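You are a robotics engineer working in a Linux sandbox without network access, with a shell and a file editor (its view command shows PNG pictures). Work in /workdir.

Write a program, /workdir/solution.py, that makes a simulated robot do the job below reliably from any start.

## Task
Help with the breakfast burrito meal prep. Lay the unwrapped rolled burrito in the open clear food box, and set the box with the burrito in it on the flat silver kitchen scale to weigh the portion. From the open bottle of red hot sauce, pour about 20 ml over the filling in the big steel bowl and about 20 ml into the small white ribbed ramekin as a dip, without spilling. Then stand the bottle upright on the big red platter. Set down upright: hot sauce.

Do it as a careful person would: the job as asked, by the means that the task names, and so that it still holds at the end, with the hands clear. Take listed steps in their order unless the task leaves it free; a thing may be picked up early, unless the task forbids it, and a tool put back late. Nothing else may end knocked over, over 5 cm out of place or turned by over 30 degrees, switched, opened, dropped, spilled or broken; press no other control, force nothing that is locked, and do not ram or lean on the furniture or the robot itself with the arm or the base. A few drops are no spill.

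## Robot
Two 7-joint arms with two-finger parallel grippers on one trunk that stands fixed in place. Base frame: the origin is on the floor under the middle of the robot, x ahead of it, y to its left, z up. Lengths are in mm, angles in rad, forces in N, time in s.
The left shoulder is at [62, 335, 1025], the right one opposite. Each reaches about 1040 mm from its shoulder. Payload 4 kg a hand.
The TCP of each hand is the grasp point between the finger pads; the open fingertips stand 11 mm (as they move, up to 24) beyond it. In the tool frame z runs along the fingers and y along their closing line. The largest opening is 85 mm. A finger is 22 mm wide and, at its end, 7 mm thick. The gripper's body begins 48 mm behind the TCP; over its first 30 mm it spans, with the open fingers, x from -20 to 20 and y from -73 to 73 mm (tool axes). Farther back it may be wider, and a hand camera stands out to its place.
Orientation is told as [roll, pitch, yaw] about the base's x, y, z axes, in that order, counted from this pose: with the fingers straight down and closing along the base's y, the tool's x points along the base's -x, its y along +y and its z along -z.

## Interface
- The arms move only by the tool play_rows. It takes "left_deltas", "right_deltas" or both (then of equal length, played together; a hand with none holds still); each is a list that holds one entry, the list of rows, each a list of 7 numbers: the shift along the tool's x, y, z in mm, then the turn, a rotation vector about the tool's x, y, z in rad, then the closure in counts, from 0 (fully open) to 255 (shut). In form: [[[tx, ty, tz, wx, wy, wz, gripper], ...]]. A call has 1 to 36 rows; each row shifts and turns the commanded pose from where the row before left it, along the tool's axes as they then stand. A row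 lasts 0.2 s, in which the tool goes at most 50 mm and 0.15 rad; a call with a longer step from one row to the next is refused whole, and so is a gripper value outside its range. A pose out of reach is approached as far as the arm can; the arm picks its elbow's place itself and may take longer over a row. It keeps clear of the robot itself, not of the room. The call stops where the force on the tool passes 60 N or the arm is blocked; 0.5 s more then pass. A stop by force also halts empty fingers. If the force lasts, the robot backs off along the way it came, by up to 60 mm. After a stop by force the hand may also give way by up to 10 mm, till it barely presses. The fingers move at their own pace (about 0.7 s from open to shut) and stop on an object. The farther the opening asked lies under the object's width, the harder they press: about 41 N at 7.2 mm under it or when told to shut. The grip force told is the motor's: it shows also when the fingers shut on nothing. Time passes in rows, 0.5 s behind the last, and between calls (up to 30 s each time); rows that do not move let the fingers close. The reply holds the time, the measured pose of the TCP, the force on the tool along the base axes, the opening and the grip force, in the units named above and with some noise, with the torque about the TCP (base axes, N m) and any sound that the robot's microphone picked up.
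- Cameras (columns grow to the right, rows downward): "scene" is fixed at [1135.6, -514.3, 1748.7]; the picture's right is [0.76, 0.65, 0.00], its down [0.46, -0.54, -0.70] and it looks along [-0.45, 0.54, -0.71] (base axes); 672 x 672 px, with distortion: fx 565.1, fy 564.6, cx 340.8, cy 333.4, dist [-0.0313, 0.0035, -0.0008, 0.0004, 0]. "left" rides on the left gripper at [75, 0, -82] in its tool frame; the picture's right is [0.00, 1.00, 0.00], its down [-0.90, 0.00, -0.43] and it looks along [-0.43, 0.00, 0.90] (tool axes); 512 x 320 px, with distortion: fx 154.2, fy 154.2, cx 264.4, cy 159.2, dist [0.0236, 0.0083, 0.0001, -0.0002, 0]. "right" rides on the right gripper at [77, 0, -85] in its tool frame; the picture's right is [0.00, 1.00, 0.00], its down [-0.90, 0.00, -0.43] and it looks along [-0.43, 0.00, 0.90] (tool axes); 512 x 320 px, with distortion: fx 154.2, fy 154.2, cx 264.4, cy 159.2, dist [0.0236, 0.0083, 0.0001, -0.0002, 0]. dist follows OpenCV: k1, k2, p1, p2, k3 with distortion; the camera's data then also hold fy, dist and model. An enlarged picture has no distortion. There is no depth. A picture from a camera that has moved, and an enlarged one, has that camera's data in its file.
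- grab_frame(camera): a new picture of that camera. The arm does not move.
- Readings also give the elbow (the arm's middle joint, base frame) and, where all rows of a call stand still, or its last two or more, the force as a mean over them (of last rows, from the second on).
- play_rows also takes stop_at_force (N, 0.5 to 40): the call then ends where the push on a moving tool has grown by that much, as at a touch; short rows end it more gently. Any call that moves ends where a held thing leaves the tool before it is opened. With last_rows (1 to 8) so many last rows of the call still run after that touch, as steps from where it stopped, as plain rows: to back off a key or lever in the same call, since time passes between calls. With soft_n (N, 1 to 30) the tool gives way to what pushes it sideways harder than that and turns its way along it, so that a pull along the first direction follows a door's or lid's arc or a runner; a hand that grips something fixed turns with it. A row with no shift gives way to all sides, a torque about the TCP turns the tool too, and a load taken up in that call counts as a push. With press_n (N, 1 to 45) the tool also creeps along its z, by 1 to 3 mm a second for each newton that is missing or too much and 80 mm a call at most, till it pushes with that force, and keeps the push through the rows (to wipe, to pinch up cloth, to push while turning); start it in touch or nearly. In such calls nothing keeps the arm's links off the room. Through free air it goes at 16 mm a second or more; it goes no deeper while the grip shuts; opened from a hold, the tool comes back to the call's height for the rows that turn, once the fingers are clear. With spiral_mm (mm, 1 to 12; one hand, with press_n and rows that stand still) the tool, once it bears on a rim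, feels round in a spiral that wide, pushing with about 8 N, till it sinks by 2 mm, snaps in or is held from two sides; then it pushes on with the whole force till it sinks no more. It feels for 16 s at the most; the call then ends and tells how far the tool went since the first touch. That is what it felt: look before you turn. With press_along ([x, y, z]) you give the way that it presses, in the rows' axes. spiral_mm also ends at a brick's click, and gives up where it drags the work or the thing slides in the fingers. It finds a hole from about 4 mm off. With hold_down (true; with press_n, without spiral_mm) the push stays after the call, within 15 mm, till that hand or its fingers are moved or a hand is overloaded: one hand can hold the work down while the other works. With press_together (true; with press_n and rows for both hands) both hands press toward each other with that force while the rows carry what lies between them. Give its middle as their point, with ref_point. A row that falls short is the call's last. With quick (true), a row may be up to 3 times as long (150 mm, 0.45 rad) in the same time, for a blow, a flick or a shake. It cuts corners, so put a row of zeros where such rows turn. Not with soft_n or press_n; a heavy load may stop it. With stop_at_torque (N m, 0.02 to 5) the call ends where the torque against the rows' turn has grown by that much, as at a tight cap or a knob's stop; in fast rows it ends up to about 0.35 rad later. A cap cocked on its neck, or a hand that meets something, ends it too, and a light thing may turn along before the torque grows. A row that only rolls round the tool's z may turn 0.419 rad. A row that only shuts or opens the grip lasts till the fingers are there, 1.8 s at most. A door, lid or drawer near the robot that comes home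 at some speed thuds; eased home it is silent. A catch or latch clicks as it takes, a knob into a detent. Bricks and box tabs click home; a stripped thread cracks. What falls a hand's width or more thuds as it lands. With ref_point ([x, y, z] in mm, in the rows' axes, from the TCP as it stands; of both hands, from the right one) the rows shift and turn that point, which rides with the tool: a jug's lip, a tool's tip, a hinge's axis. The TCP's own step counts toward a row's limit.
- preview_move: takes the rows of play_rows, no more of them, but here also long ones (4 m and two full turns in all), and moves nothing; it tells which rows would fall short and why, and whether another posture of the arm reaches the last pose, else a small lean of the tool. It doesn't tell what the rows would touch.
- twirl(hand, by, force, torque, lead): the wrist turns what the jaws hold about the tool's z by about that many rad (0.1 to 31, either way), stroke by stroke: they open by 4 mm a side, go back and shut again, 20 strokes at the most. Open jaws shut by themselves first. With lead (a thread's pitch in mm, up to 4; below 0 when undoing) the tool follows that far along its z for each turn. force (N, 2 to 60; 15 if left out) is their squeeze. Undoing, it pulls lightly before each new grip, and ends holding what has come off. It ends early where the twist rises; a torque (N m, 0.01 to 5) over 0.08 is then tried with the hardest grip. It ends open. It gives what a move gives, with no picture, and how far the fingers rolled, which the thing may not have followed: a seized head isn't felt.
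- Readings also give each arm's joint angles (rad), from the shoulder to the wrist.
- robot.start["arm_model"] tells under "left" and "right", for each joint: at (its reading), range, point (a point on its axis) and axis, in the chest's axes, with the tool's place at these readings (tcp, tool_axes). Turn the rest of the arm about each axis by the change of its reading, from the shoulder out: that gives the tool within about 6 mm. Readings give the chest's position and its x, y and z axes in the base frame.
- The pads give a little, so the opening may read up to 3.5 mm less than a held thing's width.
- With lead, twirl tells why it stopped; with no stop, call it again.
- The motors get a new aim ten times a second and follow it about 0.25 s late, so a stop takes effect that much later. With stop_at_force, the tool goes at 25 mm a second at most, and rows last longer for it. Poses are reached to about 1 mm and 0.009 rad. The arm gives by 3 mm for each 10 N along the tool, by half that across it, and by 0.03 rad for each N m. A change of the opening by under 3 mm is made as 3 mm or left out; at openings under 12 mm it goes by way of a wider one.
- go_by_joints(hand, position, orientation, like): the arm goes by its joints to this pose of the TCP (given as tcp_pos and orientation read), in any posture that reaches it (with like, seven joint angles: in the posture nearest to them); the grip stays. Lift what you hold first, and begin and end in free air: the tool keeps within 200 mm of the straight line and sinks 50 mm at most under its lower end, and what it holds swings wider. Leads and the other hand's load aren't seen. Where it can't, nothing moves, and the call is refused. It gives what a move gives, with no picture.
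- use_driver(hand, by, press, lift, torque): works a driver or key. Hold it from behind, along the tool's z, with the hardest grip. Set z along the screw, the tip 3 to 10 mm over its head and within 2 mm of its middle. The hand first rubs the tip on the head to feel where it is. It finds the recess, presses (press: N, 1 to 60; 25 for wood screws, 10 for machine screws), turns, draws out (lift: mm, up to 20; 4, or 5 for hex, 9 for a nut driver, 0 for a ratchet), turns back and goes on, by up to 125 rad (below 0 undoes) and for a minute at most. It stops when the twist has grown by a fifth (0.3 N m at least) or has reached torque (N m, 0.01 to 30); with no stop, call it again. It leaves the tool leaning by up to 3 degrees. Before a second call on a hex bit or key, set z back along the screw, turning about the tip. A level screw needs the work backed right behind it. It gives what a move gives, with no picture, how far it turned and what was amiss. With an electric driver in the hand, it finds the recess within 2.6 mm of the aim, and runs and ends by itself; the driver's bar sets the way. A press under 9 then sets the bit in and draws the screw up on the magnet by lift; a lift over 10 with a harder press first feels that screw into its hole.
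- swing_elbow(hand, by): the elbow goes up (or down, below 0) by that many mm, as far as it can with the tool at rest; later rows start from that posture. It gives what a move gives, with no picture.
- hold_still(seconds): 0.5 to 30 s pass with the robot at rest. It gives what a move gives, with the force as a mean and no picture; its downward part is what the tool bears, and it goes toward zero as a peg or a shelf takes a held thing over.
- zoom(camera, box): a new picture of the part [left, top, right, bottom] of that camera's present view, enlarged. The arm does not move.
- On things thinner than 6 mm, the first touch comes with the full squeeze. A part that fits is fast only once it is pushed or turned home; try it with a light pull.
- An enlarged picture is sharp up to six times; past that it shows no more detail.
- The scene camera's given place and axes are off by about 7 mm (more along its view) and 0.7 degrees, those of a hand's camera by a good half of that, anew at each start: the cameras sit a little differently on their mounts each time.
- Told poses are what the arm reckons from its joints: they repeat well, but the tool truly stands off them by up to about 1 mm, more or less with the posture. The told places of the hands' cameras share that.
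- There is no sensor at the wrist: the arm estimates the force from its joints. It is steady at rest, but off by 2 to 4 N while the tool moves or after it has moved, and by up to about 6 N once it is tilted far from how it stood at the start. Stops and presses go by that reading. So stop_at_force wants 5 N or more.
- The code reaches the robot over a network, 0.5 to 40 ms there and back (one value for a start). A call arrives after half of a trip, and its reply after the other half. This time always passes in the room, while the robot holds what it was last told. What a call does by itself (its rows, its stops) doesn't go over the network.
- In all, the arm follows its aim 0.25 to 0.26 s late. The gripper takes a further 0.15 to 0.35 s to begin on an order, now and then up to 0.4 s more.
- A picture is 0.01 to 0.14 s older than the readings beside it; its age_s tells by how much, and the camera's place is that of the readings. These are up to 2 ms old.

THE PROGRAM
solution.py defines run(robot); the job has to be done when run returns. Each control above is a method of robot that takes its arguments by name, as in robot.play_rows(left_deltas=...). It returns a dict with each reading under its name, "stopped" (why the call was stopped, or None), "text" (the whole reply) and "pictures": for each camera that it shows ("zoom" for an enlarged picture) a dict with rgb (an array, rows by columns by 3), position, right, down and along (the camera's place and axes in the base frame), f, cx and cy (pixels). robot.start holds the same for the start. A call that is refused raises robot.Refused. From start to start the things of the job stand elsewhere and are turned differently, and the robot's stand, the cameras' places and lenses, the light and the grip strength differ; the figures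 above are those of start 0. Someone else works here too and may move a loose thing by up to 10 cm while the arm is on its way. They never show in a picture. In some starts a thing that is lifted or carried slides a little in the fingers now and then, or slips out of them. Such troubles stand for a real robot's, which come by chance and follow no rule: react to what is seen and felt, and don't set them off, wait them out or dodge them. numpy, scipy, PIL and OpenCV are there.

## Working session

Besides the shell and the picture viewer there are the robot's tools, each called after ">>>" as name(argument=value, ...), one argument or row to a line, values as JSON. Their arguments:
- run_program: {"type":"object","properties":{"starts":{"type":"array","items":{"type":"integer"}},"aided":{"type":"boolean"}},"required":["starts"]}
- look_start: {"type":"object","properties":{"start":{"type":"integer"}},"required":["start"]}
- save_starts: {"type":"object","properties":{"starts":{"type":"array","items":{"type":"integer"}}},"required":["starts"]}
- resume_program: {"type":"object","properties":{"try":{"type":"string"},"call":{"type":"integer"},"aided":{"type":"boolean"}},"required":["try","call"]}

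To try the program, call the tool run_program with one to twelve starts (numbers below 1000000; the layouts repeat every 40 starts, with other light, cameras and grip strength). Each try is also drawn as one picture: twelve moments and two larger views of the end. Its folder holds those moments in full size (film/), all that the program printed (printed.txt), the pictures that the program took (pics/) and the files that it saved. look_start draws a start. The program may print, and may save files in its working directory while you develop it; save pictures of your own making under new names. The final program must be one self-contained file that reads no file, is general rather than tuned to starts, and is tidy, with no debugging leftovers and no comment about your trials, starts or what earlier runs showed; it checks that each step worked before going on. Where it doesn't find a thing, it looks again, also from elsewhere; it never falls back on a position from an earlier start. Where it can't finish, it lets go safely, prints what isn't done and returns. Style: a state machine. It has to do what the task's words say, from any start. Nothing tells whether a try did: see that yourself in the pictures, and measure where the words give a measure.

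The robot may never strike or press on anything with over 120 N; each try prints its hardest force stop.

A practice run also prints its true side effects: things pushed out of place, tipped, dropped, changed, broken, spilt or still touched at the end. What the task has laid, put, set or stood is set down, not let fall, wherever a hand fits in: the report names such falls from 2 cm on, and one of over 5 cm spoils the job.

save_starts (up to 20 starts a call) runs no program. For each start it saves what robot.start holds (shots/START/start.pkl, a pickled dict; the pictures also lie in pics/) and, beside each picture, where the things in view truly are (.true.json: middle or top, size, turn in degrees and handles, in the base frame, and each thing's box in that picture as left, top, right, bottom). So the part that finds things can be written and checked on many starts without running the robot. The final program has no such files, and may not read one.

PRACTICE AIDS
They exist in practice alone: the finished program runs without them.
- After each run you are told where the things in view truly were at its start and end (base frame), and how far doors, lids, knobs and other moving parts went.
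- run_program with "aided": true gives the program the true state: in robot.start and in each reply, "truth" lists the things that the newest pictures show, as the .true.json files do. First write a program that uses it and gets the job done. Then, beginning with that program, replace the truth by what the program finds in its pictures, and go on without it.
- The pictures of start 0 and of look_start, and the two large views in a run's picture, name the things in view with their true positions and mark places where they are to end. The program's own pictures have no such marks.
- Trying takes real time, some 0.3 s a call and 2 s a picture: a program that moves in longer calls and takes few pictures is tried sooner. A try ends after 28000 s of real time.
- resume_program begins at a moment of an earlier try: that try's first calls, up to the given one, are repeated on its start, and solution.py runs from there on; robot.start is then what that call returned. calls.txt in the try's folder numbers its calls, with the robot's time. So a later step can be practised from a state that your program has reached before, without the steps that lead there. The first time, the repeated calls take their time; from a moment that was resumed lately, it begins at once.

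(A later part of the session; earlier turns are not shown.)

>>> run_program(
  starts=[4],
  aided=true,
)

```text
start 4: the program ran to its end; ended at 642 s after 428 calls; force stops 0; side effects: none; picture: runs/012_start4/film.png
truly, at the start (base frame, mm): rolled burrito middle [766.0, 72.0, 932.0]; food box top [870.0, 358.0, 914.0], turned 134.0 degrees; food box middle [870.0, 358.0, 940.0], turned 134.0 degrees; kitchen scale pan top [648.0, 310.0, 928.0], turned -90.0 degrees; hot sauce bottle middle [681.0, -251.0, 1001.0], turned -140.0 degrees; steel mixing bowl middle [1004.0, -157.0, 963.0], turned 180.0 degrees; ramekin middle [934.0, 77.0, 933.0], turned 108.0 degrees; red platter top [664.0, -19.0, 914.0], turned 180.0 degrees; kitchen scale tare button middle [544.0, 255.0, 929.0], slid to -0.0 (shut 0.0, open 2.0); lid middle [600.0, -280.0, 919.0], turned 180.0 degrees; red platter middle [664.0, 1.0, 922.0], turned 180.0 degrees; kitchen scale middle [630.0, 310.0, 919.0], turned -90.0 degrees
truly, at the end (base frame, mm): rolled burrito middle [650.0, 316.0, 947.0]; food box top [646.0, 311.0, 932.0], turned -180.0 degrees; food box middle [646.0, 311.0, 958.0], turned -180.0 degrees; kitchen scale pan top [648.0, 310.0, 928.0], turned -90.0 degrees; hot sauce bottle middle [694.0, -237.0, 1001.0], turned -146.0 degrees; steel mixing bowl middle [1004.0, -157.0, 963.0], turned 180.0 degrees; ramekin middle [934.0, 77.0, 933.0], turned 108.0 degrees; red platter top [664.0, -19.0, 914.0], turned 180.0 degrees
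truly, parts that move: kitchen scale tare button slides from 0 (shut) to 2 (open) mm: -0 at the start, -0 to -0 on the way, -0 at the end
  neck t535.9 tilt 0.12 [ 77.8  -1.8 -29. ] level 160.5 gap 65.2 w 43.6 true [  7.6  -0.6 -13. ] tilt 0
POUR t535.9 real 1618 left [0.73, 0.88, -0.0, 1.39, -0.01, -0.43, 0.01]
   neck t542.9 tilt 44.91 [ 77.3  -1.4 -25.8] level 160.0 gap 64.8 w 43.6 true [  7.9   0.3 -12.3] tilt 45
   sight t542.9 bowl True score 0.69 err [ 9. 12.  0.] 0.0
   neck t545.5 tilt 72.05 [ 77.2  -2.6 -29.3] level 160.0 gap 64.8 w 43.6 true [  7.3  -0.3 -12.8] tilt 72
   neck t546.9 tilt 75.79 [ 77.5  -2.9 -29.4] level 160.2 gap 65.0 w 43.6 true [  8.   -0.5 -13.6] tilt 76
   neck t548.1 tilt 79.97 [ 77.2  -2.9 -29.3] level 160.0 gap 64.8 w 43.6 true [  8.1   0.2 -13.3] tilt 80
   neck t549.3 tilt 83.81 [ 77.2  -2.8 -28.9] level 160.0 gap 64.8 w 43.6 true [  8.1  -0.4 -13. ] tilt 84
   neck t550.5 tilt 87.99 [ 77.2  -2.8 -28.9] level 160.0 gap 64.8 w 43.6 true [  7.5   0.1 -13.6] tilt 88
   neck t551.7 tilt 91.74 [ 77.3  -3.1 -29.3] level 160.0 gap 64.8 w 43.6 true [  7.8  -0.4 -12.9] tilt 92
   neck t552.9 tilt 95.66 [ 77.   -3.  -28.8] level 159.8 gap 64.5 w 43.6 true [  7.6  -0.6 -13. ] tilt 96
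   neck t554.1 tilt 99.71 [ 77.   -3.3 -28.8] level 159.8 gap 64.5 w 43.6 true [  7.9  -0.5 -13.3] tilt 100
POUR: no sauce comes into the bottle's neck
RECOVER t561.6 real 1743 left [0.14, 1.13, -0.68, 0.54, 0.25, 0.28, 0.36]
TAKE_BOTTLE t573.3 real 1772 left [0.72, 0.77, -0.01, 1.68, -0.01, -0.62, 0.01]
   joints t579.8 left [ 808.2  113.4 1200. ]
   sight t581.1 ramekin True score 0.92 err [-2.  3.  0.] 0.0
   sight t583.3 bowl True score 0.79 err [6. 4. 0.] 6.0
   sight t586.5 bottle True score 0.72 err [-2.  89.7  4. ] 0.0
   joints t591.9 left [ 639.1 -189.6 1200. ]
   sight t593.4 bottle False score 0.30 err [22. 85.  4.] 0.0
   neck t595.7 tilt 0.00 [83.  -0.7 60.8] level 164.5 gap 69.2 w 85.1 true [11.5  0.8 67.3] tilt 0
   neck t604.3 tilt 0.33 [ 78.7  -1.7 -30.5] level 161.8 gap 66.5 w 43.6 true [  9.   -0.3 -14.2] tilt 0
POUR t604.3 real 1838 left [0.72, 0.88, -0.02, 1.4, 0.01, -0.44, -0.0]
   neck t611.4 tilt 44.95 [ 73.9  -1.7 -35.1] level 155.5 gap 60.2 w 43.6 true [  5.8   0.2 -17.4] tilt 45
   sight t611.4 bowl True score 0.59 err [ 1. 10.  0.] 0.0
   neck t614.2 tilt 71.80 None w 43.9 true [  5.5   0.4 -18.4] tilt 71
POUR: the bottle's neck is not in sight
FINISH t618.8 real 1881 left [0.13, 1.13, -0.7, 0.54, 0.29, 0.28, 0.35]
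   joints t641.2 left [ 289.4  657.7 1230. ]
Not done: pour sauce over the filling; pour sauce into the ramekin; stand the bottle on the platter
```

```bash
cd /workdir; wc -l src/*.py dev/*.py; cat src/a_base.py
```

```text
  290 src/a_base.py
  280 src/b_vision.py
  244 src/c_plan.py
  506 src/d_job.py
   80 dev/aid.py
  119 dev/basic.py
   32 dev/common.py
   14 dev/disp.py
   48 dev/e1.py
   21 dev/kin_test.py
   12 dev/ov.py
   28 dev/pt.py
   23 dev/reach.py
   12 dev/show.py
   15 dev/tong.py
   14 dev/vb.py
   16 dev/vt.py
 1754 total
"""Burrito meal prep: box the burrito, weigh it, pour two portions of hot sauce.

Lengths are in mm and in the base frame. Angles are in rad, except the bottle's
tilt while pouring, which is in degrees.
"""
from collections import Counter
from enum import Enum, auto
from itertools import product
from typing import NamedTuple

import cv2
import numpy as np
from scipy.spatial.transform import Rotation

# ------------------------------------------------------------------ the things

COUNTER = 910.0
PLATTER_SIZE, PLATTER_FLOOR, PLATTER_RIM = (403.0, 380.0), 914.0, 934.0
PLATTER_FLAT = 135.0                    # radius of its level middle
SCALE_SIZE, PAN = (220.0, 170.0), 928.0
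PAN_OFFSET = 18.0                       # from the scale's middle, away from its display
BOX_RIM, BOX_FLOOR, BOX_HEIGHT = (162.0, 90.0), (130.0, 58.0), 61.0
BOX_DRAFT = np.radians(7)
BURRITO_SIZE, BURRITO_HEIGHT = (105.0, 47.0), 39.0
BOWL_RADIUS, BOWL_RIM, FILLING = 157.0, 1015.0, 985.0
SPOON_REACH, SPOON_TOP = 215.0, 1045.0  # how far its handle stands out of the bowl
RAMEKIN_RADIUS, RAMEKIN_HEIGHT = 45.0, 46.0
BOTTLE_RADIUS, BOTTLE_HEIGHT = 23.0, 183.0
COLLAR_HEIGHT, COLLAR_WIDTH = 170.0, 29.0
NAMES = ("platter", "bowl", "scale", "ramekin", "burrito", "bottle", "box")

# The bottle's content in ml: what it keeps back at a tilt, and what it holds
# when the sauce creeps to within TONGUE_GAP of the collar at a tilt.
KEPT_TILT = (80.0, 86.0, 89.3, 92.6, 95.0, 97.0, 99.2, 100.2, 104.0, 112.0)
KEPT_ML = (134.0, 92.0, 67.0, 41.8, 26.0, 17.5, 11.3, 8.9, 4.0, 0.0)
TONGUE_TILT = (76.0, 84.0, 87.9, 88.8, 91.9, 95.1, 102.0)
TONGUE_ML = (140.0, 94.0, 67.0, 60.8, 41.8, 26.0, 6.0)
TONGUE_GAP = 20.0
PORTION = 20.0

# ------------------------------------------------------------------- the robot

SIDES = {"left": 1, "right": -1}
UPPER_ARM, FOREARM, WRIST_TO_TCP = 420.8, 314.4, 309.5
FULL_OPENING = 85.0
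FINGERS_DOWN = np.diag([-1.0, 1.0, -1.0])
CAMERA_MOUNT = np.array([76.0, 0.0, -83.0])
# Balls (x, y, z, radius) in tool axes that fill the hand behind its fingers.
HAND_BALLS = np.array([
    [0, 53, -60, 20], [0, -53, -60, 20], [0, 0, -95, 38], [0, 0, -160, 46], [0, 0, -235, 46],
    [0, 0, -310, 50], [-38, 0, -105, 27], [80, 0, -100, 24], [55, 0, -150, 30]], float)

UP = np.array([0.0, 0.0, 1.0])
rad = np.radians


class Trouble(Exception):
    """A step did not go as it should."""


# -------------------------------------------------------------------- geometry

def heading(angle):
    return np.array([np.cos(angle), np.sin(angle), 0.0])


def bearing(vector):
    return np.arctan2(vector[1], vector[0])


def flat_distance(a, b):
    return np.hypot(a[0] - b[0], a[1] - b[1])


def at_height(point, z):
    return np.array([point[0], point[1], z])


def wrap(angle, period=2 * np.pi):
    return (angle + period / 2) % period - period / 2


def about(axis, angle):
    return cv2.Rodrigues(np.asarray(axis, float) * angle)[0]


def turn_between(a, b):
    """The rotation vector, in the axes a, that leads to the axes b."""
    return Rotation.from_matrix(a.T @ b).as_rotvec()


def tool_axes(azimuth, pitch):
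    """Fingers along the azimuth and pitched down, closing level, camera on top."""
    z = heading(azimuth) * np.cos(pitch) - UP * np.sin(pitch)
    y = heading(azimuth - np.pi / 2)
    return np.column_stack([np.cross(y, z), y, z])


def oblong(size, corner, spacing):
    """Points round a rectangle with rounded corners, and the outward normals there."""
    angles = np.concatenate([np.linspace(k, k + 1, 24) for k in range(4)]) * np.pi / 2
    quarters = np.repeat([[1, 1], [-1, 1], [-1, -1], [1, -1]], 24, axis=0)
    ring = quarters * (np.array(size) / 2 - corner) + corner * np.c_[np.cos(angles), np.sin(angles)]
    ring, angles = np.vstack([ring, ring[:1]]), np.append(angles, 2 * np.pi)
    run = np.append(0, np.cumsum(np.linalg.norm(np.diff(ring, axis=0), axis=1)))
    stops = np.linspace(0, run[-1], int(run[-1] / spacing), endpoint=False)
    x, y, normal = (np.interp(stops, run, values) for values in (ring[:, 0], ring[:, 1], angles))
    return np.c_[x, y, 0 * x], np.c_[np.cos(normal), np.sin(normal), 0 * x]


class Place(NamedTuple):
    """Where a thing is: the middle of its foot, and the direction of its length."""
    p: np.ndarray
    yaw: float = 0.0

    def at(self, local):
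        return self.p + np.asarray(local, float) @ about(UP, self.yaw).T


class Pose(NamedTuple):
    """The TCP and the tool's axes."""
    p: np.ndarray
    R: np.ndarray

    def at(self, local):
        return self.p + np.asarray(local, float) @ self.R.T

    def local(self, point):
        return (point - self.p) @ self.R

    def moved(self, shift):
        return Pose(self.p + shift, self.R)

    def back(self, distance):
        return self.moved(-distance * self.R[:, 2])

    def toward(self, other, part):
        return Pose(self.p + part * (other.p - self.p),
                    self.R @ about(turn_between(self.R, other.R), part))

    def carrying(self, source, goal):
        """The pose that brings a thing, gripped like this at source, to goal."""
        turn = about(UP, goal.yaw - source.yaw)
        return Pose(goal.p + turn @ (self.p - source.p), turn @ self.R)


# -------------------------------------------------------------------- the arms

class Link:
    """The robot, with its latest readings."""

    def __init__(self, robot):
        self.robot = robot
        self.readings = robot.start

    def act(self, control, **arguments):
        try:
            self.readings = getattr(self.robot, control)(**arguments)
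        except self.robot.Refused as refusal:
            raise Trouble(f"a move was refused: {refusal}") from None
        return self.readings["stopped"]

    def wait(self, seconds):
        self.act("hold_still", seconds=seconds)

    def picture(self, camera, box=None):
        if box is None:
            return self.robot.grab_frame(camera=camera)["pictures"][camera]
        return self.robot.zoom(camera=camera, box=[int(edge) for edge in box])["pictures"]["zoom"]


class Arm:
    """One arm: what it can reach, and how it is moved."""

    def __init__(self, link, side):
        self.link, self.side, self.sign = link, side, SIDES[side]
        self.shoulder = np.array([60.0, 330.0 * self.sign, 1025.0])
        self.aim = self.pose            # rows count from the commanded pose
        self.closure = 0

    def reading(self, name):
        return self.link.readings[f"{self.side}_{name}"]

    @property
    def pose(self):
        turn = Rotation.from_euler("xyz", self.reading("orientation")).as_matrix()
        return Pose(np.array(self.reading("tcp_pos"), float), turn @ FINGERS_DOWN)

    def azimuth_of(self, point):
        return bearing(point - self.shoulder)

    def stretch(self, pose):
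        return np.linalg.norm(pose.back(WRIST_TO_TCP).p - self.shoulder)

    def joints(self, pose):
        """Joint angles for a pose, with the elbow up and the forearm least twisted."""
        wrist = pose.back(WRIST_TO_TCP).p - self.shoulder
        cosine = (wrist @ wrist - UPPER_ARM ** 2 - FOREARM ** 2) / (2 * UPPER_ARM * FOREARM)
        elbow = np.arccos(np.clip(cosine, -1, 1))
        lift = (np.arctan2(np.hypot(*wrist[:2]), wrist[2])
                - np.arctan2(FOREARM * np.sin(elbow), UPPER_ARM + FOREARM * np.cos(elbow)))
        rest = (about(UP, bearing(wrist)) @ about([0, 1, 0], lift + elbow)).T @ pose.R @ about(UP, np.pi)
        twist = wrap(np.arctan2(rest[1, 2], rest[0, 2]), np.pi)
        rest = about(UP, -twist) @ rest
        bend, roll = np.arctan2(rest[0, 2], rest[2, 2]), np.arctan2(rest[1, 0], rest[1, 1])
        return np.array([-self.sign * bearing(wrist), lift, 0.0, elbow,
                         self.sign * twist, bend, self.sign * roll])

    def strain(self, pose):
        """Near 0 for an easy pose, about 1 for a hard one, infinite out of reach."""
        stretch = self.stretch(pose)
        if not 270 < stretch < 725:
            return np.inf
        bend, roll = np.abs(self.joints(pose)[5:])
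        if bend > 1.95 or roll > 2.8:
            return np.inf
        return (max(0, stretch - 640) / 70) ** 2 + (max(0, bend - 1.6) / 0.3) ** 2

    def within_reach(self, pose):
        """The pose, drawn in toward the shoulder as far as is needed to reach it."""
        wrist = pose.back(WRIST_TO_TCP).p - self.shoulder
        excess = np.hypot(*wrist[:2]) - np.sqrt(max(0, 726 ** 2 - wrist[2] ** 2))
        return pose.moved(-max(0, excess) * heading(bearing(wrist)))

    def row(self, a, b):
        return [*map(float, a.local(b.p)), *map(float, turn_between(a.R, b.R)), self.closure]

    def rows(self, way, step, turn):
        """Rows from the commanded pose through the poses of the way, eased at both ends."""
        way = [self.aim, *way]
        spans = [max(np.linalg.norm(b.p - a.p) / step, np.linalg.norm(turn_between(a.R, b.R)) / turn, 1e-6)
                 for a, b in zip(way, way[1:])]
        marks = np.append(0, np.cumsum(spans))
        count = 1 if marks[-1] < 0.5 else int(np.ceil(marks[-1])) + 2
        pace = np.minimum(3, np.minimum(np.arange(1, count + 1), np.arange(count, 0, -1)))
        poses = [way[0]]
        for index in np.interp(np.cumsum(pace) / pace.sum() * marks[-1], marks, range(len(way))):
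            leg = min(int(index), len(spans) - 1)
            poses.append(way[leg].toward(way[leg + 1], index - leg))
        return [self.row(a, b) for a, b in zip(poses, poses[1:])]

    def can_follow(self, way):
        way = [self.aim, *way]
        rows = [self.row(a, b) for a, b in zip(way, way[1:])]
        try:
            reply = self.link.robot.preview_move(**{f"{self.side}_deltas": [rows]})
        except self.link.robot.Refused:
            return False
        return "fall short" not in reply["text"]

    def play(self, rows, **options):
        for first in range(0, len(rows), 36):
            stopped = self.link.act("play_rows", **{f"{self.side}_deltas": [rows[first:first + 36]]}, **options)
            if stopped:
                self.aim = self.pose
                return stopped
        return None

    def glide(self, *way, step=35.0, turn=0.11):
        """Go through the poses in straight lines."""
        rows, self.aim = self.rows(way, step, turn), way[-1]
        stopped = self.play(rows)
        if stopped:
            raise Trouble(f"the {self.side} arm stopped: {stopped}")
        if np.linalg.norm(self.pose.p - self.aim.p) > 8:
            self.aim = self.pose
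            raise Trouble(f"the {self.side} arm fell short of its aim")

    def feel(self, goal, step=5.0, force=8.0):
        """Go toward the pose until something is touched; tell how much of the way is left."""
        rows, self.aim = self.rows([goal], step, 0.05), goal
        self.play(rows, stop_at_force=force)
        return np.linalg.norm(self.pose.p - goal.p)

    def swing(self, goal):
        """Go to a pose in free air by the joints."""
        self.link.act("go_by_joints", hand=self.side, position=goal.p.tolist(),
                      orientation=Rotation.from_matrix(goal.R @ FINGERS_DOWN).as_euler("xyz").tolist(),
                      like=self.joints(goal).tolist())
        self.aim = self.pose
        if self.link.readings["stopped"]:
            raise Trouble(f"the {self.side} arm stopped: {self.link.readings['stopped']}")

    def set_opening(self, width):
        """Ask for an opening; the fingers take it with the next rows."""
        self.closure = int(round(255 * (1 - width / FULL_OPENING)))

    def grip(self, width):
        self.set_opening(width)
        self.play([[0, 0, 0, 0, 0, 0, self.closure]])
```

```bash
cd /workdir; cat src/b_vision.py
```

```text
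# ---------------------------------------------------------------------- vision

def redness(rgb):
    """About 0.7 on sauce and red plastic, near 0 on everything pale."""
    red, green, blue = np.moveaxis(rgb, -1, 0)
    return (red - green - np.abs(green - blue) / 2) / (red + 10)


def ramp(values, low, high):
    return np.clip((values - low) / (high - low), 0, 1)


def edge_map(rgb, grain):
    """Edges as complex numbers: twice their direction, and a strength up to 1."""
    level = cv2.GaussianBlur(np.log(rgb + 20), (0, 0), 0.9 / grain)
    dx, dy = (cv2.Sobel(level, -1, *order) / (8 * grain) for order in ((1, 0), (0, 1)))
    xx, xy, yy = (cv2.GaussianBlur(part.mean(axis=2), (0, 0), 1.1) for part in (dx * dx, dx * dy, dy * dy))
    return (xx - yy + 2j * xy) / (xx + yy + 0.004 ** 2)


def busy_map(rgb, grain):
    level = np.log(rgb.mean(axis=2) + 20)
    detail = np.abs(cv2.GaussianBlur(level, (0, 0), 1.5 / grain) - cv2.GaussianBlur(level, (0, 0), 6 / grain))
    return ramp(cv2.GaussianBlur(detail, (0, 0), 3 / grain), 0.015, 0.06)


def red_map(rgb, grain):
    return ramp(redness(rgb), 0.2, 0.4)


def slim_red_map(rgb, grain):
    """Red that is not part of a broad red surface."""
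    red = red_map(rgb, grain)
    square = np.ones((int(28 / grain) * 2 + 1,) * 2, np.uint8)
    broad = cv2.morphologyEx(red, cv2.MORPH_OPEN, square)
    return cv2.dilate(red, np.ones((3, 3), np.uint8)) * (1 - cv2.dilate(broad, square))


def warm_map(rgb, grain):
    red, green, blue = np.moveaxis(rgb, -1, 0)
    return ramp((green - blue) / (green + 10), 0.15, 0.35) * (red > green)


def pale_map(rgb, grain):
    colourless = ramp(rgb.min(axis=2) / (rgb.max(axis=2) + 5), 0.45, 0.65)
    return colourless * ramp(rgb.max(axis=2), 40, 70)


class Camera:
    """A camera's place and lens."""

    def __init__(self, picture, shift=None):
        self.lens = picture
        self.size = np.array(np.shape(picture["rgb"])[1::-1])
        self.position = np.array(picture["position"], float)
        self.axes = np.array([picture[key] for key in ("right", "down", "along")], float)
        if shift:
            before, after = shift
            self.position = after.at(before.local(self.position))
            self.axes = self.axes @ before.R @ after.R.T

    def project(self, points):
        """The pixels of the points; those out of view come to lie outside the picture."""
        x, y, depth = np.moveaxis((points - self.position) @ self.axes.T, -1, 0)
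        x, y = (np.clip(value / np.maximum(depth, 1e-3), -8, 8) for value in (x, y))
        if self.lens.get("dist") is not None:
            k1, k2, p1, p2, k3 = self.lens["dist"]
            r2 = np.minimum(x * x + y * y, 4)
            gain = 1 + k1 * r2 + k2 * r2 ** 2 + k3 * r2 ** 3
            x, y = (x * gain + 2 * p1 * x * y + p2 * (r2 + 2 * x * x),
                    y * gain + 2 * p2 * x * y + p1 * (r2 + 2 * y * y))
        f = self.lens["f"]
        return np.stack([self.lens["cx"] + f * x, self.lens["cy"] + self.lens.get("fy", f) * y], -1)

    def box_round(self, points):
        """The part of the picture that holds the points: left, top, right, bottom."""
        pixels = self.project(points)
        low = np.clip(pixels.min(axis=0), 0, self.size - 60)
        return [*low, *np.clip(pixels.max(axis=0), low + 60, self.size)]


class View(Camera):
    """A picture with its camera."""

    def __init__(self, picture):
        super().__init__(picture)
        self.rgb = np.asarray(picture["rgb"], np.float32)
        self.seen = np.ones(self.rgb.shape[:2], np.float32)

    def hide(self, points):
        """Mark what lies behind the hull of the points as out of sight."""
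        cv2.fillConvexPoly(self.seen, cv2.convexHull(self.project(points).astype(np.int32)), 0)

    def hide_gripper(self, pose, opening):
        inner = opening / 2 - 2
        parts = [[(13, inner, 25), (13, inner + 13, 25), (17, inner, -22), (17, inner + 24, -18)],
                 [(21, inner, -20), (21, inner + 26, -18), (21, 76, -48), (21, 76, -85), (21, 8, -75)],
                 [(22, 0, -50), (22, 45, -50), (40, 0, -85), (40, 45, -85)]]
        for part, side in product(parts, (1, -1)):
            self.hide(pose.at(np.vstack([np.array(part) * (face, side, 1) for face in (1, -1)])))

    def sample(self, points):
        """The colours at a grid of points, and whether each of them is in sight."""
        pixels = self.project(points).astype(np.float32)
        return (cv2.remap(self.rgb, pixels, None, cv2.INTER_LINEAR, borderMode=cv2.BORDER_REPLICATE),
                cv2.remap(self.seen, pixels, None, cv2.INTER_NEAREST))

    def from_above(self, centre, cells, grain):
        """The level plane through centre, with x along the columns and y along the rows."""
        x, y = np.meshgrid(*[np.arange(-cells, cells + 1) * grain] * 2)
        return self.sample(centre + np.stack([x, y, 0 * x], -1))


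class Trait(NamedTuple):
    """A cue at points on one level of a thing. At weight 1 it must be there, at -1 it must not."""
    cue: object
    height: float
    weight: float
    points: np.ndarray
    normals: np.ndarray = None

    def moved(self, x, y):
        return self._replace(points=self.points + (x, y, 0))


def outline(height, weight, size, corner):
    return Trait(edge_map, height, weight, *oblong(size, corner, 1.0))


def circle(height, weight, radius):
    return outline(height, weight, (2 * radius, 2 * radius), radius)


def patch(cue, height, weight, size, corner, depth=np.inf):
    """An oblong, or the band of that depth inside its edge."""
    insets = np.arange(0, min(depth, min(size) / 2 - 1), 1.5)
    rings = [oblong(np.array(size) - 2 * inset, max(corner - inset, 0.1), 1.5)[0] for inset in insets]
    return Trait(cue, height, weight, np.vstack(rings))


def disc(cue, height, weight, outer, inner=0):
    return patch(cue, height, weight, (2 * outer, 2 * outer), outer, outer - inner)


class Model(NamedTuple):
    shape: list         # traits that fix where the thing is
    marks: list         # further traits that tell it from other things
    period: float       # the turn after which it looks the same; 0 if it is round
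    enough: float       # the least score that counts as a find


MODELS = {
    "platter": Model([disc(red_map, 20, 1.0, 190), disc(red_map, 24, -0.8, 225, 200)], [], 0, 0.5),
    "bowl": Model([disc(warm_map, FILLING - COUNTER, 1.0, 100), circle(BOWL_RIM - COUNTER, 0.7, BOWL_RADIUS - 3)],
                  [disc(busy_map, FILLING - COUNTER, 1.0, 100)], 0, 0.5),
    "scale": Model([outline(17, 1.0, SCALE_SIZE, 18), patch(pale_map, 18, 0.7, (200, 150), 10)],
                   [patch(busy_map, 18, 0.9, (20, 110), 5).moved(-86, -15),
                    patch(busy_map, 18, -0.9, (110, 130), 10)], 2 * np.pi, 0.5),
    "ramekin": Model([circle(RAMEKIN_HEIGHT - 2, 1.0, RAMEKIN_RADIUS), circle(RAMEKIN_HEIGHT - 2, 0.9, 38),
                      disc(pale_map, RAMEKIN_HEIGHT, 1.0, 44, 38)], [], 0, 0.5),
    "box": Model([outline(BOX_HEIGHT - 2, 1.0, (159, 87), 22), outline(2, 0.6, BOX_FLOOR, 14)],
                 [patch(pale_map, 30, 1.0, (140, 70), 14), patch(busy_map, 30, -0.9, (140, 70), 14)], np.pi, 0.3),
    "burrito": Model([patch(pale_map, 24, 1.0, (96, 40), 14), patch(red_map, 20, 0.8, (140, 85), 30, 12),
                      outline(22, 0.7, BURRITO_SIZE, 16)], [], np.pi, 0.9),
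    "bottle": Model([disc(slim_red_map, COLLAR_HEIGHT, 0.7, 15, 10), disc(red_map, COLLAR_HEIGHT, -0.6, 50, 25),
                     disc(red_map, 12, 1.0, 20), disc(red_map, 70, 0.8, 20)],
                    [disc(slim_red_map, 40, 1.0, 24), disc(red_map, 40, -1.0, 90, 50)], 0, 0.5),
}


def stamps(trait, yaw, grain):
    """The trait as correlation kernels: one for its points, two more for an outline's direction."""
    cells = (trait.points @ about(UP, yaw).T)[:, :2] / grain
    reach = int(np.linalg.norm(trait.points, axis=1).max() / grain) + 2
    values = [np.ones(len(cells))]
    if trait.normals is not None:
        doubled = 2 * (bearing(trait.normals.T) + yaw)
        values += [np.cos(doubled), np.sin(doubled)]
    kernels = np.zeros((len(values), 2 * reach + 1, 2 * reach + 1), np.float32)
    corner = np.floor(cells).astype(int)
    for offset, (kernel, value) in product(product((0, 1), repeat=2), zip(kernels, values)):
        column, row = (corner + offset + reach).T
        np.add.at(kernel, (row, column), value * np.prod(1 - np.abs(cells - corner - offset), axis=1) / len(cells))
    return kernels


def scores(view, traits, centre, radius, grain, yaws):
    """How well the traits fit at each yaw and each cell of a square round the centre."""
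    cells, split = int(radius / grain), 3 if grain > 2 else 1
    total = np.ones((len(yaws), 2 * cells + 1, 2 * cells + 1), np.float32)
    for trait in traits:
        border = int(np.linalg.norm(trait.points, axis=1).max() / grain) + 3
        size, inside = 2 * (cells + border) + 1, (slice(border, -border),) * 2
        rgb, seen = view.from_above(centre + UP * trait.height, size * split // 2, grain / split)
        cue = trait.cue(rgb, grain / split) * seen
        maps = [seen, cue] if trait.normals is None else [seen, cue.real, cue.imag]
        seen, *maps = (cv2.resize(part.astype(np.float32), (size, size), interpolation=cv2.INTER_AREA) for part in maps)
        for layer, yaw in zip(total, yaws):
            kernels = stamps(trait, yaw, grain)
            share = sum(cv2.filter2D(part, -1, kernel) for part, kernel in zip(maps, kernels[-len(maps):]))
            share /= np.maximum(0.6, cv2.filter2D(seen, -1, kernels[0]))
            layer *= 1 - max(trait.weight, 0) + trait.weight * np.clip(share[inside], 0, 1)
    return total


def yaws_of(model):
    return np.arange(0, model.period, rad(6)) if model.period else np.zeros(1)


def peak(total, centre, grain, yaws):
    layer, row, column = np.unravel_index(total.argmax(), total.shape)
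    shift = np.array([column - total.shape[2] // 2, row - total.shape[1] // 2, 0]) * grain
    return float(total.max()), Place(centre + shift, yaws[layer])


def candidates(view, name, centre, radius, allowed, count=3, grain=4.0):
    """The places that look most like the thing, as (score, place)."""
    model = MODELS[name]
    yaws = yaws_of(model)
    total = scores(view, model.shape + model.marks, centre, radius, grain, yaws)
    x, y = np.meshgrid(*[(np.arange(total.shape[1]) - total.shape[1] // 2) * grain] * 2)
    points = centre + np.stack([x, y, 0 * x], -1)
    total *= allowed(points)
    found = []
    for _ in range(count):
        found.append(peak(total, centre, grain, yaws))
        total *= np.linalg.norm(points - found[-1][1].p, axis=-1) > 90
    return found


def fit(view, name, guess, radius):
    """The best fit of the thing's shape near a guess, as (score, place)."""
    model = MODELS[name]
    yaws = guess.yaw + (np.arange(-90, 90, 5) * rad(1) if model.period else np.zeros(1))
    _, place = peak(scores(view, model.shape, guess.p, radius, 3.0, yaws), guess.p, 3.0, yaws)
    yaws = place.yaw + (np.arange(-4, 4.1, 1) * rad(1) if model.period else np.zeros(1))
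    return peak(scores(view, model.shape, place.p, 6, 1.0, yaws), place.p, 1.0, yaws)


def spoon_bearing(view, bowl):
    """The direction in which the dark handle of the spoon crosses the bowl's rim."""
    angles, radii = np.meshgrid(rad(np.arange(0, 360, 2)), np.arange(125, 185, 5), indexing="ij")
    grid = np.stack([radii * np.cos(angles), radii * np.sin(angles), spoon_height(radii) - 12 - bowl.p[2]], -1)
    rgb, seen = view.sample(bowl.p + grid)
    darkness = ((1 - ramp(rgb.max(axis=2) / np.median(rgb.max(axis=2)), 0.4, 0.9)) * seen).mean(axis=1)
    return angles[np.argmax(sum(np.roll(darkness, k) for k in range(-2, 3))), 0]


def spoon_height(radius):
    return BOWL_RIM + (SPOON_TOP - BOWL_RIM) * (radius - 110) / (SPOON_REACH - 110)


class Neck:
    """The bottle's neck as a hand camera sees it from the side."""
    GRAIN = 0.25

    def __init__(self, view, foot, axis):
        across = np.cross(foot - view.position, axis)
        across /= np.linalg.norm(across)
        self.heights, offsets = np.arange(205, 95, -self.GRAIN), np.arange(-45, 45, self.GRAIN)
        rgb, seen = view.sample(foot + self.heights[:, None, None] * axis + offsets[:, None] * across)
        self.red = ((redness(cv2.GaussianBlur(rgb, (0, 0), 1)) > 0.33) * seen).astype(np.uint8)
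        self.level = self.collar = None
        bars = cv2.morphologyEx(self.red, cv2.MORPH_OPEN, np.ones((5, int(14 / self.GRAIN) | 1), np.uint8))
        _, _, boxes, centres = cv2.connectedComponentsWithStats(bars)
        for (left, _, width, height, _), (_, row) in zip(boxes[1:] * self.GRAIN, centres[1:]):
            if 21 < width < 40 and 3 < height < 16:
                self.level = self.heights[int(row)]
                apparent = foot + self.level * axis + (offsets[0] + left + width / 2) * across
                self.collar = view.position + (apparent - view.position) * COLLAR_WIDTH / width
                break

    def sauce_gap(self):
        """How far short of the collar the sauce ends."""
        _, labels = cv2.connectedComponents(self.red * (self.heights < self.level - 7)[:, None])
        body = np.setdiff1d(labels[self.heights < self.level - 58, 100:-100], 0)
        rows = np.flatnonzero(np.isin(labels, body).sum(axis=1) >= 3)
        return self.level - self.heights[rows[0] if len(rows) else -1]
```

```bash
cd /workdir; cat src/c_plan.py
```

```text
# -------------------------------------------------------------------- planning

BOX_OPENING, LOADED_OPENING, BURRITO_OPENING = 40.0, 28.0, 72.0
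BOTTLE_PITCH, BOTTLE_GRIP = rad(15), 80.0
FOOTPRINTS = {  # upright posts that cover a thing: along its length, radius, height
    "platter": [(0, 205, PLATTER_RIM - COUNTER)],
    "bowl": [(0, BOWL_RADIUS + 3, BOWL_RIM - COUNTER)]
    + [(r, 18, spoon_height(r) - COUNTER) for r in np.linspace(120, SPOON_REACH - 15, 5)],
    "scale": [(x, 102, PAN - COUNTER + 3) for x in (-35, 35)],
    "ramekin": [(0, RAMEKIN_RADIUS, RAMEKIN_HEIGHT)],
    "burrito": [(x, 26, BURRITO_HEIGHT + 2) for x in (-28, 0, 28)],
    "bottle": [(0, BOTTLE_RADIUS, BOTTLE_HEIGHT)],
    "box": [(x, 49, BOX_HEIGHT) for x in (-38, 0, 38)],
}


def hand_balls(opening):
    fingers = [[0, side * (opening / 2 + y), z, radius]
               for side in (1, -1) for y, z, radius in ((4, 10, 11), (10, -20, 15))]
    return np.vstack([HAND_BALLS, fingers])


def load_balls(name, grasp, place):
    """Balls in tool axes that stand for the thing which is gripped at that place."""
    if name == "bottle":
        balls = np.array([[0, 0, h, BOTTLE_RADIUS if h < 115 else 15] for h in (20, 50, 80, 110, 145, 170)], float)
    else:
        ring = oblong(BOX_RIM if name == "box" else BURRITO_SIZE, 15, 30)[0]
        balls = np.c_[ring, np.zeros(len(ring))]
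    return np.c_[grasp.local(place.at(balls[:, :3])), balls[:, 3]]


class Layout(dict):
    """The last seen place of each thing that stands somewhere."""

    def settled(self, name, place):
        """The place, at the height of what the thing would stand on there."""
        z = COUNTER
        if name in ("box", "burrito", "bottle"):
            for base, radius, top in (("platter", 180, PLATTER_FLOOR), ("scale", 90, PAN)):
                if base in self and flat_distance(place.p, self[base].p) < radius:
                    z = top
        return Place(at_height(place.p, z), place.yaw)

    def is_free(self, name, points):
        """Whether a thing that has not been handled yet could be at each of the points."""
        earlier = () if name == "burrito" else NAMES[:NAMES.index(name)]
        others = Layout({other: self[other] for other in earlier if other in self})
        free = np.ones(points.shape[:-1], bool)
        for x, y, radius, _ in others.posts()[1:]:
            free &= np.hypot(points[..., 0] - x, points[..., 1] - y) > radius + (20 if radius > 50 else 0)
        return free

    def boxed(self):
        """Whether the burrito lies in the box."""
        box = self["box"]
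        along, across, _ = np.abs((self["burrito"].p - box.p) @ about(UP, box.yaw))
        return along < 35 and across < 22 and abs(wrap(self["burrito"].yaw - box.yaw, np.pi)) < rad(30)

    def pan(self):
        return at_height(self["scale"].at([PAN_OFFSET, 0, 0]), PAN)

    def posts(self, without=(), floor=COUNTER):
        """What is in the way, as rows of x, y, radius and top."""
        posts = [[0, 0, 1e5, floor]]
        for name, place in self.items():
            if name not in without:
                posts += [[*place.at([x, 0, 0])[:2], radius, place.p[2] + height]
                          for x, radius, height in FOOTPRINTS[name]]
        return np.array(posts)

    def with_(self, **places):
        return Layout({**self, **places})


def clearance(pose, balls, posts):
    centres = pose.at(balls[:, :3])[:, None]
    beside = np.maximum(0, np.linalg.norm(centres[..., :2] - posts[:, :2], axis=-1) - posts[:, 2])
    return (np.hypot(beside, np.maximum(0, centres[..., 2] - posts[:, 3])) - balls[:, 3:]).min()


def hardship(arm, poses, balls, posts):
    """The cost of poses by how near they come to the arm's limits and to other things."""
    total = 0.0
    for pose in poses:
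        total += arm.strain(pose)
        gap = clearance(pose, balls, posts) if total < np.inf else 0
        if gap <= 0:
            return np.inf
        total += 3 * max(0, 1 - gap / 22) ** 2
    return total


def cheapest(options, what):
    """Of (cost, option) pairs, the option of least cost."""
    cost, option = min(options, key=lambda pair: pair[0], default=(np.inf, None))
    if cost == np.inf:
        raise Trouble(f"found no way to {what}")
    return option


def route(arm, goal, balls, posts, margin):
    """The lowest way up, across and down to the goal that stays clear by the margin."""
    start = arm.aim
    for z in np.arange(max(start.p[2], goal.p[2]), 1400, 8):
        a, b = (arm.within_reach(Pose(at_height(pose.p, z), pose.R)) for pose in (start, goal))
        if all(clearance(a.toward(b, part), balls, posts) >= margin for part in np.linspace(0, 1, 25)):
            return [a, b, goal]
    raise Trouble("found no free way")


def look_pose(arm, point, swerve=0.0):
    """A pose whose camera looks steeply down on the point, past the fingers."""
    azimuth = arm.azimuth_of(point) + swerve
    axes = tool_axes(azimuth, rad(48))
    camera = at_height(point, max(point[2] + 270, 1250)) - 130 * heading(azimuth)
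    return arm.within_reach(Pose(camera - axes @ CAMERA_MOUNT, axes))


def overview_pose(arm, point):
    """A pose whose camera looks straight down from high over the point."""
    axes = tool_axes(arm.azimuth_of(point), rad(60))
    return arm.within_reach(Pose(at_height(point, COUNTER + 490) - axes @ CAMERA_MOUNT, axes))


def rest_pose(arm):
    azimuth = arm.sign * rad(55)
    return Pose(at_height(arm.shoulder + 400 * heading(azimuth), 1230), tool_axes(azimuth, rad(65)))


def box_pinches(box, walls, pitches):
    """Poses that pinch the middle of a wall at the rim, leaning with the wall."""
    for wall, way, pitch in product(walls, (1, -1), pitches):
        outward = box.yaw + wall * np.pi / 2
        axes = about(heading(outward + np.pi / 2), BOX_DRAFT) @ tool_axes(outward + way * np.pi / 2, rad(pitch))
        height = BOX_HEIGHT + np.interp(pitch, (50, 65), (-4, 2))
        yield pitch, Pose(box.p + heading(outward) * (BOX_RIM[wall % 2] / 2 - 4) + UP * height, axes)


def burrito_grasps(burrito):
    for way, pitch in product((0, np.pi), (72, 65, 58)):
        yield pitch, Pose(burrito.p + UP * 33, tool_axes(burrito.yaw + way, rad(pitch)))


def laying_poses(grasp, box):
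    """The poses that hold a burrito, gripped by its middle, just over the box's floor."""
    for way in (0, np.pi):
        turn = about(UP, box.yaw + way - bearing(grasp.R[:, 2]))
        yield Pose(box.p + UP * (BOX_HEIGHT - 14), turn @ grasp.R)


def plan_box_pinch(arm, layout, loaded):
    posts = layout.posts(without=("box", "burrito") if loaded else ("box",))
    walls, pitches = ((1, 3), (78, 70, 62, 54)) if loaded else (range(4), (70, 60, 50, 42, 35))
    for pitch, pinch in box_pinches(layout["box"], walls, pitches):
        cost = hardship(arm, [pinch, pinch.moved(UP * 30)], hand_balls(BOX_OPENING), posts)
        yield cost + ((pitches[0] - pitch) / 25) ** 2, pinch


def plan_burrito_grasp(arm, layout):
    posts = layout.posts(without=("burrito", "platter"))
    for pitch, grasp in burrito_grasps(layout["burrito"]):
        cost = hardship(arm, [grasp], hand_balls(BURRITO_OPENING), posts) + ((72 - pitch) / 12) ** 2
        yield cost + min(arm.strain(pose) for pose in laying_poses(grasp, layout["box"])), grasp


def plan_stage(arm, layout, pinch, source):
    """Places for the box on the platter, from which the burrito is best laid into it."""
    middle, burrito = at_height(layout["platter"].p, PLATTER_FLOOR), layout["burrito"]
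    floor = oblong(BOX_FLOOR, 14, 20)[0]
    posts = layout.posts(without=("platter",))
    balls = np.vstack([hand_balls(BOX_OPENING), load_balls("box", pinch, source)])
    away = bearing(middle - burrito.p)
    for distance, aside, yaw in product((20, 45, 70), (-0.7, 0, 0.7), rad(np.arange(0, 360, 15))):
        place = Place(middle + distance * heading(away + aside), yaw)
        overhang = np.linalg.norm(place.at(floor) - middle, axis=1).max() - PLATTER_FLAT
        pose = pinch.carrying(source, place)
        cost = hardship(arm, [pose.moved(UP * 22)], balls, posts) if overhang < 0 else np.inf
        if cost < np.inf:
            cost += min(option[0] for option in plan_burrito_grasp(arm, layout.with_(box=place)))
            cost += 0.5 * wrap(bearing(pose.R[:, 2]) - arm.azimuth_of(middle)) ** 2
            yield cost + max(0, 1 + overhang / 30) ** 2, place


def plan_weighing(arm, layout, pinch, source):
    posts = layout.posts(without=("scale",))
    for quarter in range(4):
        place = Place(layout.pan(), layout["scale"].yaw + quarter * np.pi / 2)
        pose = pinch.carrying(source, place)
        cost = hardship(arm, [pose], hand_balls(LOADED_OPENING), posts)
        yield cost + 0.5 * wrap(bearing(pose.R[:, 2]) - arm.azimuth_of(place.p)) ** 2, place


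def plan_bottle_grasp(arm, layout, foot):
    """Level grasps of the bottle at that place, with room to come in and to lift."""
    posts = layout.posts(without=("bottle",))
    for swerve in rad(np.arange(-90, 91, 10)):
        grasp = Pose(foot + UP * BOTTLE_GRIP, tool_axes(arm.azimuth_of(foot) + swerve, BOTTLE_PITCH))
        cost = hardship(arm, [grasp, grasp.back(40), grasp.back(75)], hand_balls(FULL_OPENING), posts)
        cost += hardship(arm, [grasp.moved(UP * rise) for rise in (30, 60)], hand_balls(2 * BOTTLE_RADIUS), posts)
        yield cost + 2 * swerve ** 2, grasp


class Pour(NamedTuple):
    """A way to tip the bottle so that its mouth comes down over a spot."""
    spot: np.ndarray
    azimuth: float      # of the fingers while the bottle is upright
    aside: float        # from that azimuth to the direction in which the bottle tips

    def pose(self, tilt, mouth):
        """The pose at a tilt, for the bottle's mouth at that point in tool axes."""
        tilt, ahead = rad(tilt), self.azimuth + self.aside
        axes = about(heading(ahead + np.pi / 2), tilt) @ tool_axes(self.azimuth, BOTTLE_PITCH)
        short = 8 + (BOTTLE_HEIGHT - BOTTLE_GRIP) * (1 - np.sin(min(tilt, np.pi / 2)))
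        rise = (BOTTLE_HEIGHT - 25) * max(0, np.cos(tilt))
        return Pose(self.spot - short * heading(ahead) + rise * UP - axes @ mouth, axes)

    def way(self, arm, mouth, tilts):
        return [arm.within_reach(self.pose(tilt, mouth)) if tilt < 60 else self.pose(tilt, mouth) for tilt in tilts]


def pour_spots(layout, vessel):
    """Points over the vessel for the bottle's mouth, as (cost, point)."""
    place = layout[vessel]
    if vessel == "ramekin":
        return [(rise / 40, place.p + UP * (100 + rise)) for rise in (0, 20, 40, 70)]
    spots = [(radius, place.yaw + off) for radius in (50, 75) for off in rad(np.arange(45, 316, 22.5))]
    return [(rise / 40 + radius / 100, at_height(place.p + radius * heading(angle), BOWL_RIM + 65 + rise))
            for radius, angle in spots for rise in (0, 15, 35) if radius * abs(wrap(angle - place.yaw)) > 55]


def plan_pour(arm, layout, vessel):
    upright = Pose(UP * BOTTLE_GRIP, tool_axes(0, BOTTLE_PITCH))
    mouth = upright.local(UP * BOTTLE_HEIGHT)
    balls = np.vstack([hand_balls(2 * BOTTLE_RADIUS), load_balls("bottle", upright, Place(np.zeros(3)))])
    posts = layout.posts(without=("bottle",), floor=COUNTER + 25)
    for (cost, spot), swerve, aside in product(pour_spots(layout, vessel), (-25, -10, 5, 20), (-75, -62, 62, 75)):
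        pour = Pour(spot, arm.azimuth_of(spot) + rad(swerve) * np.sign(aside), rad(aside))
        cost += hardship(arm, pour.way(arm, mouth, (97, 85)), balls, posts)
        if cost < np.inf:
            cost += hardship(arm, pour.way(arm, mouth, (65, 35, 0)), balls, posts) / 4
            yield cost + (swerve / 40) ** 2 + (abs(aside) - 62) / 60, pour
```

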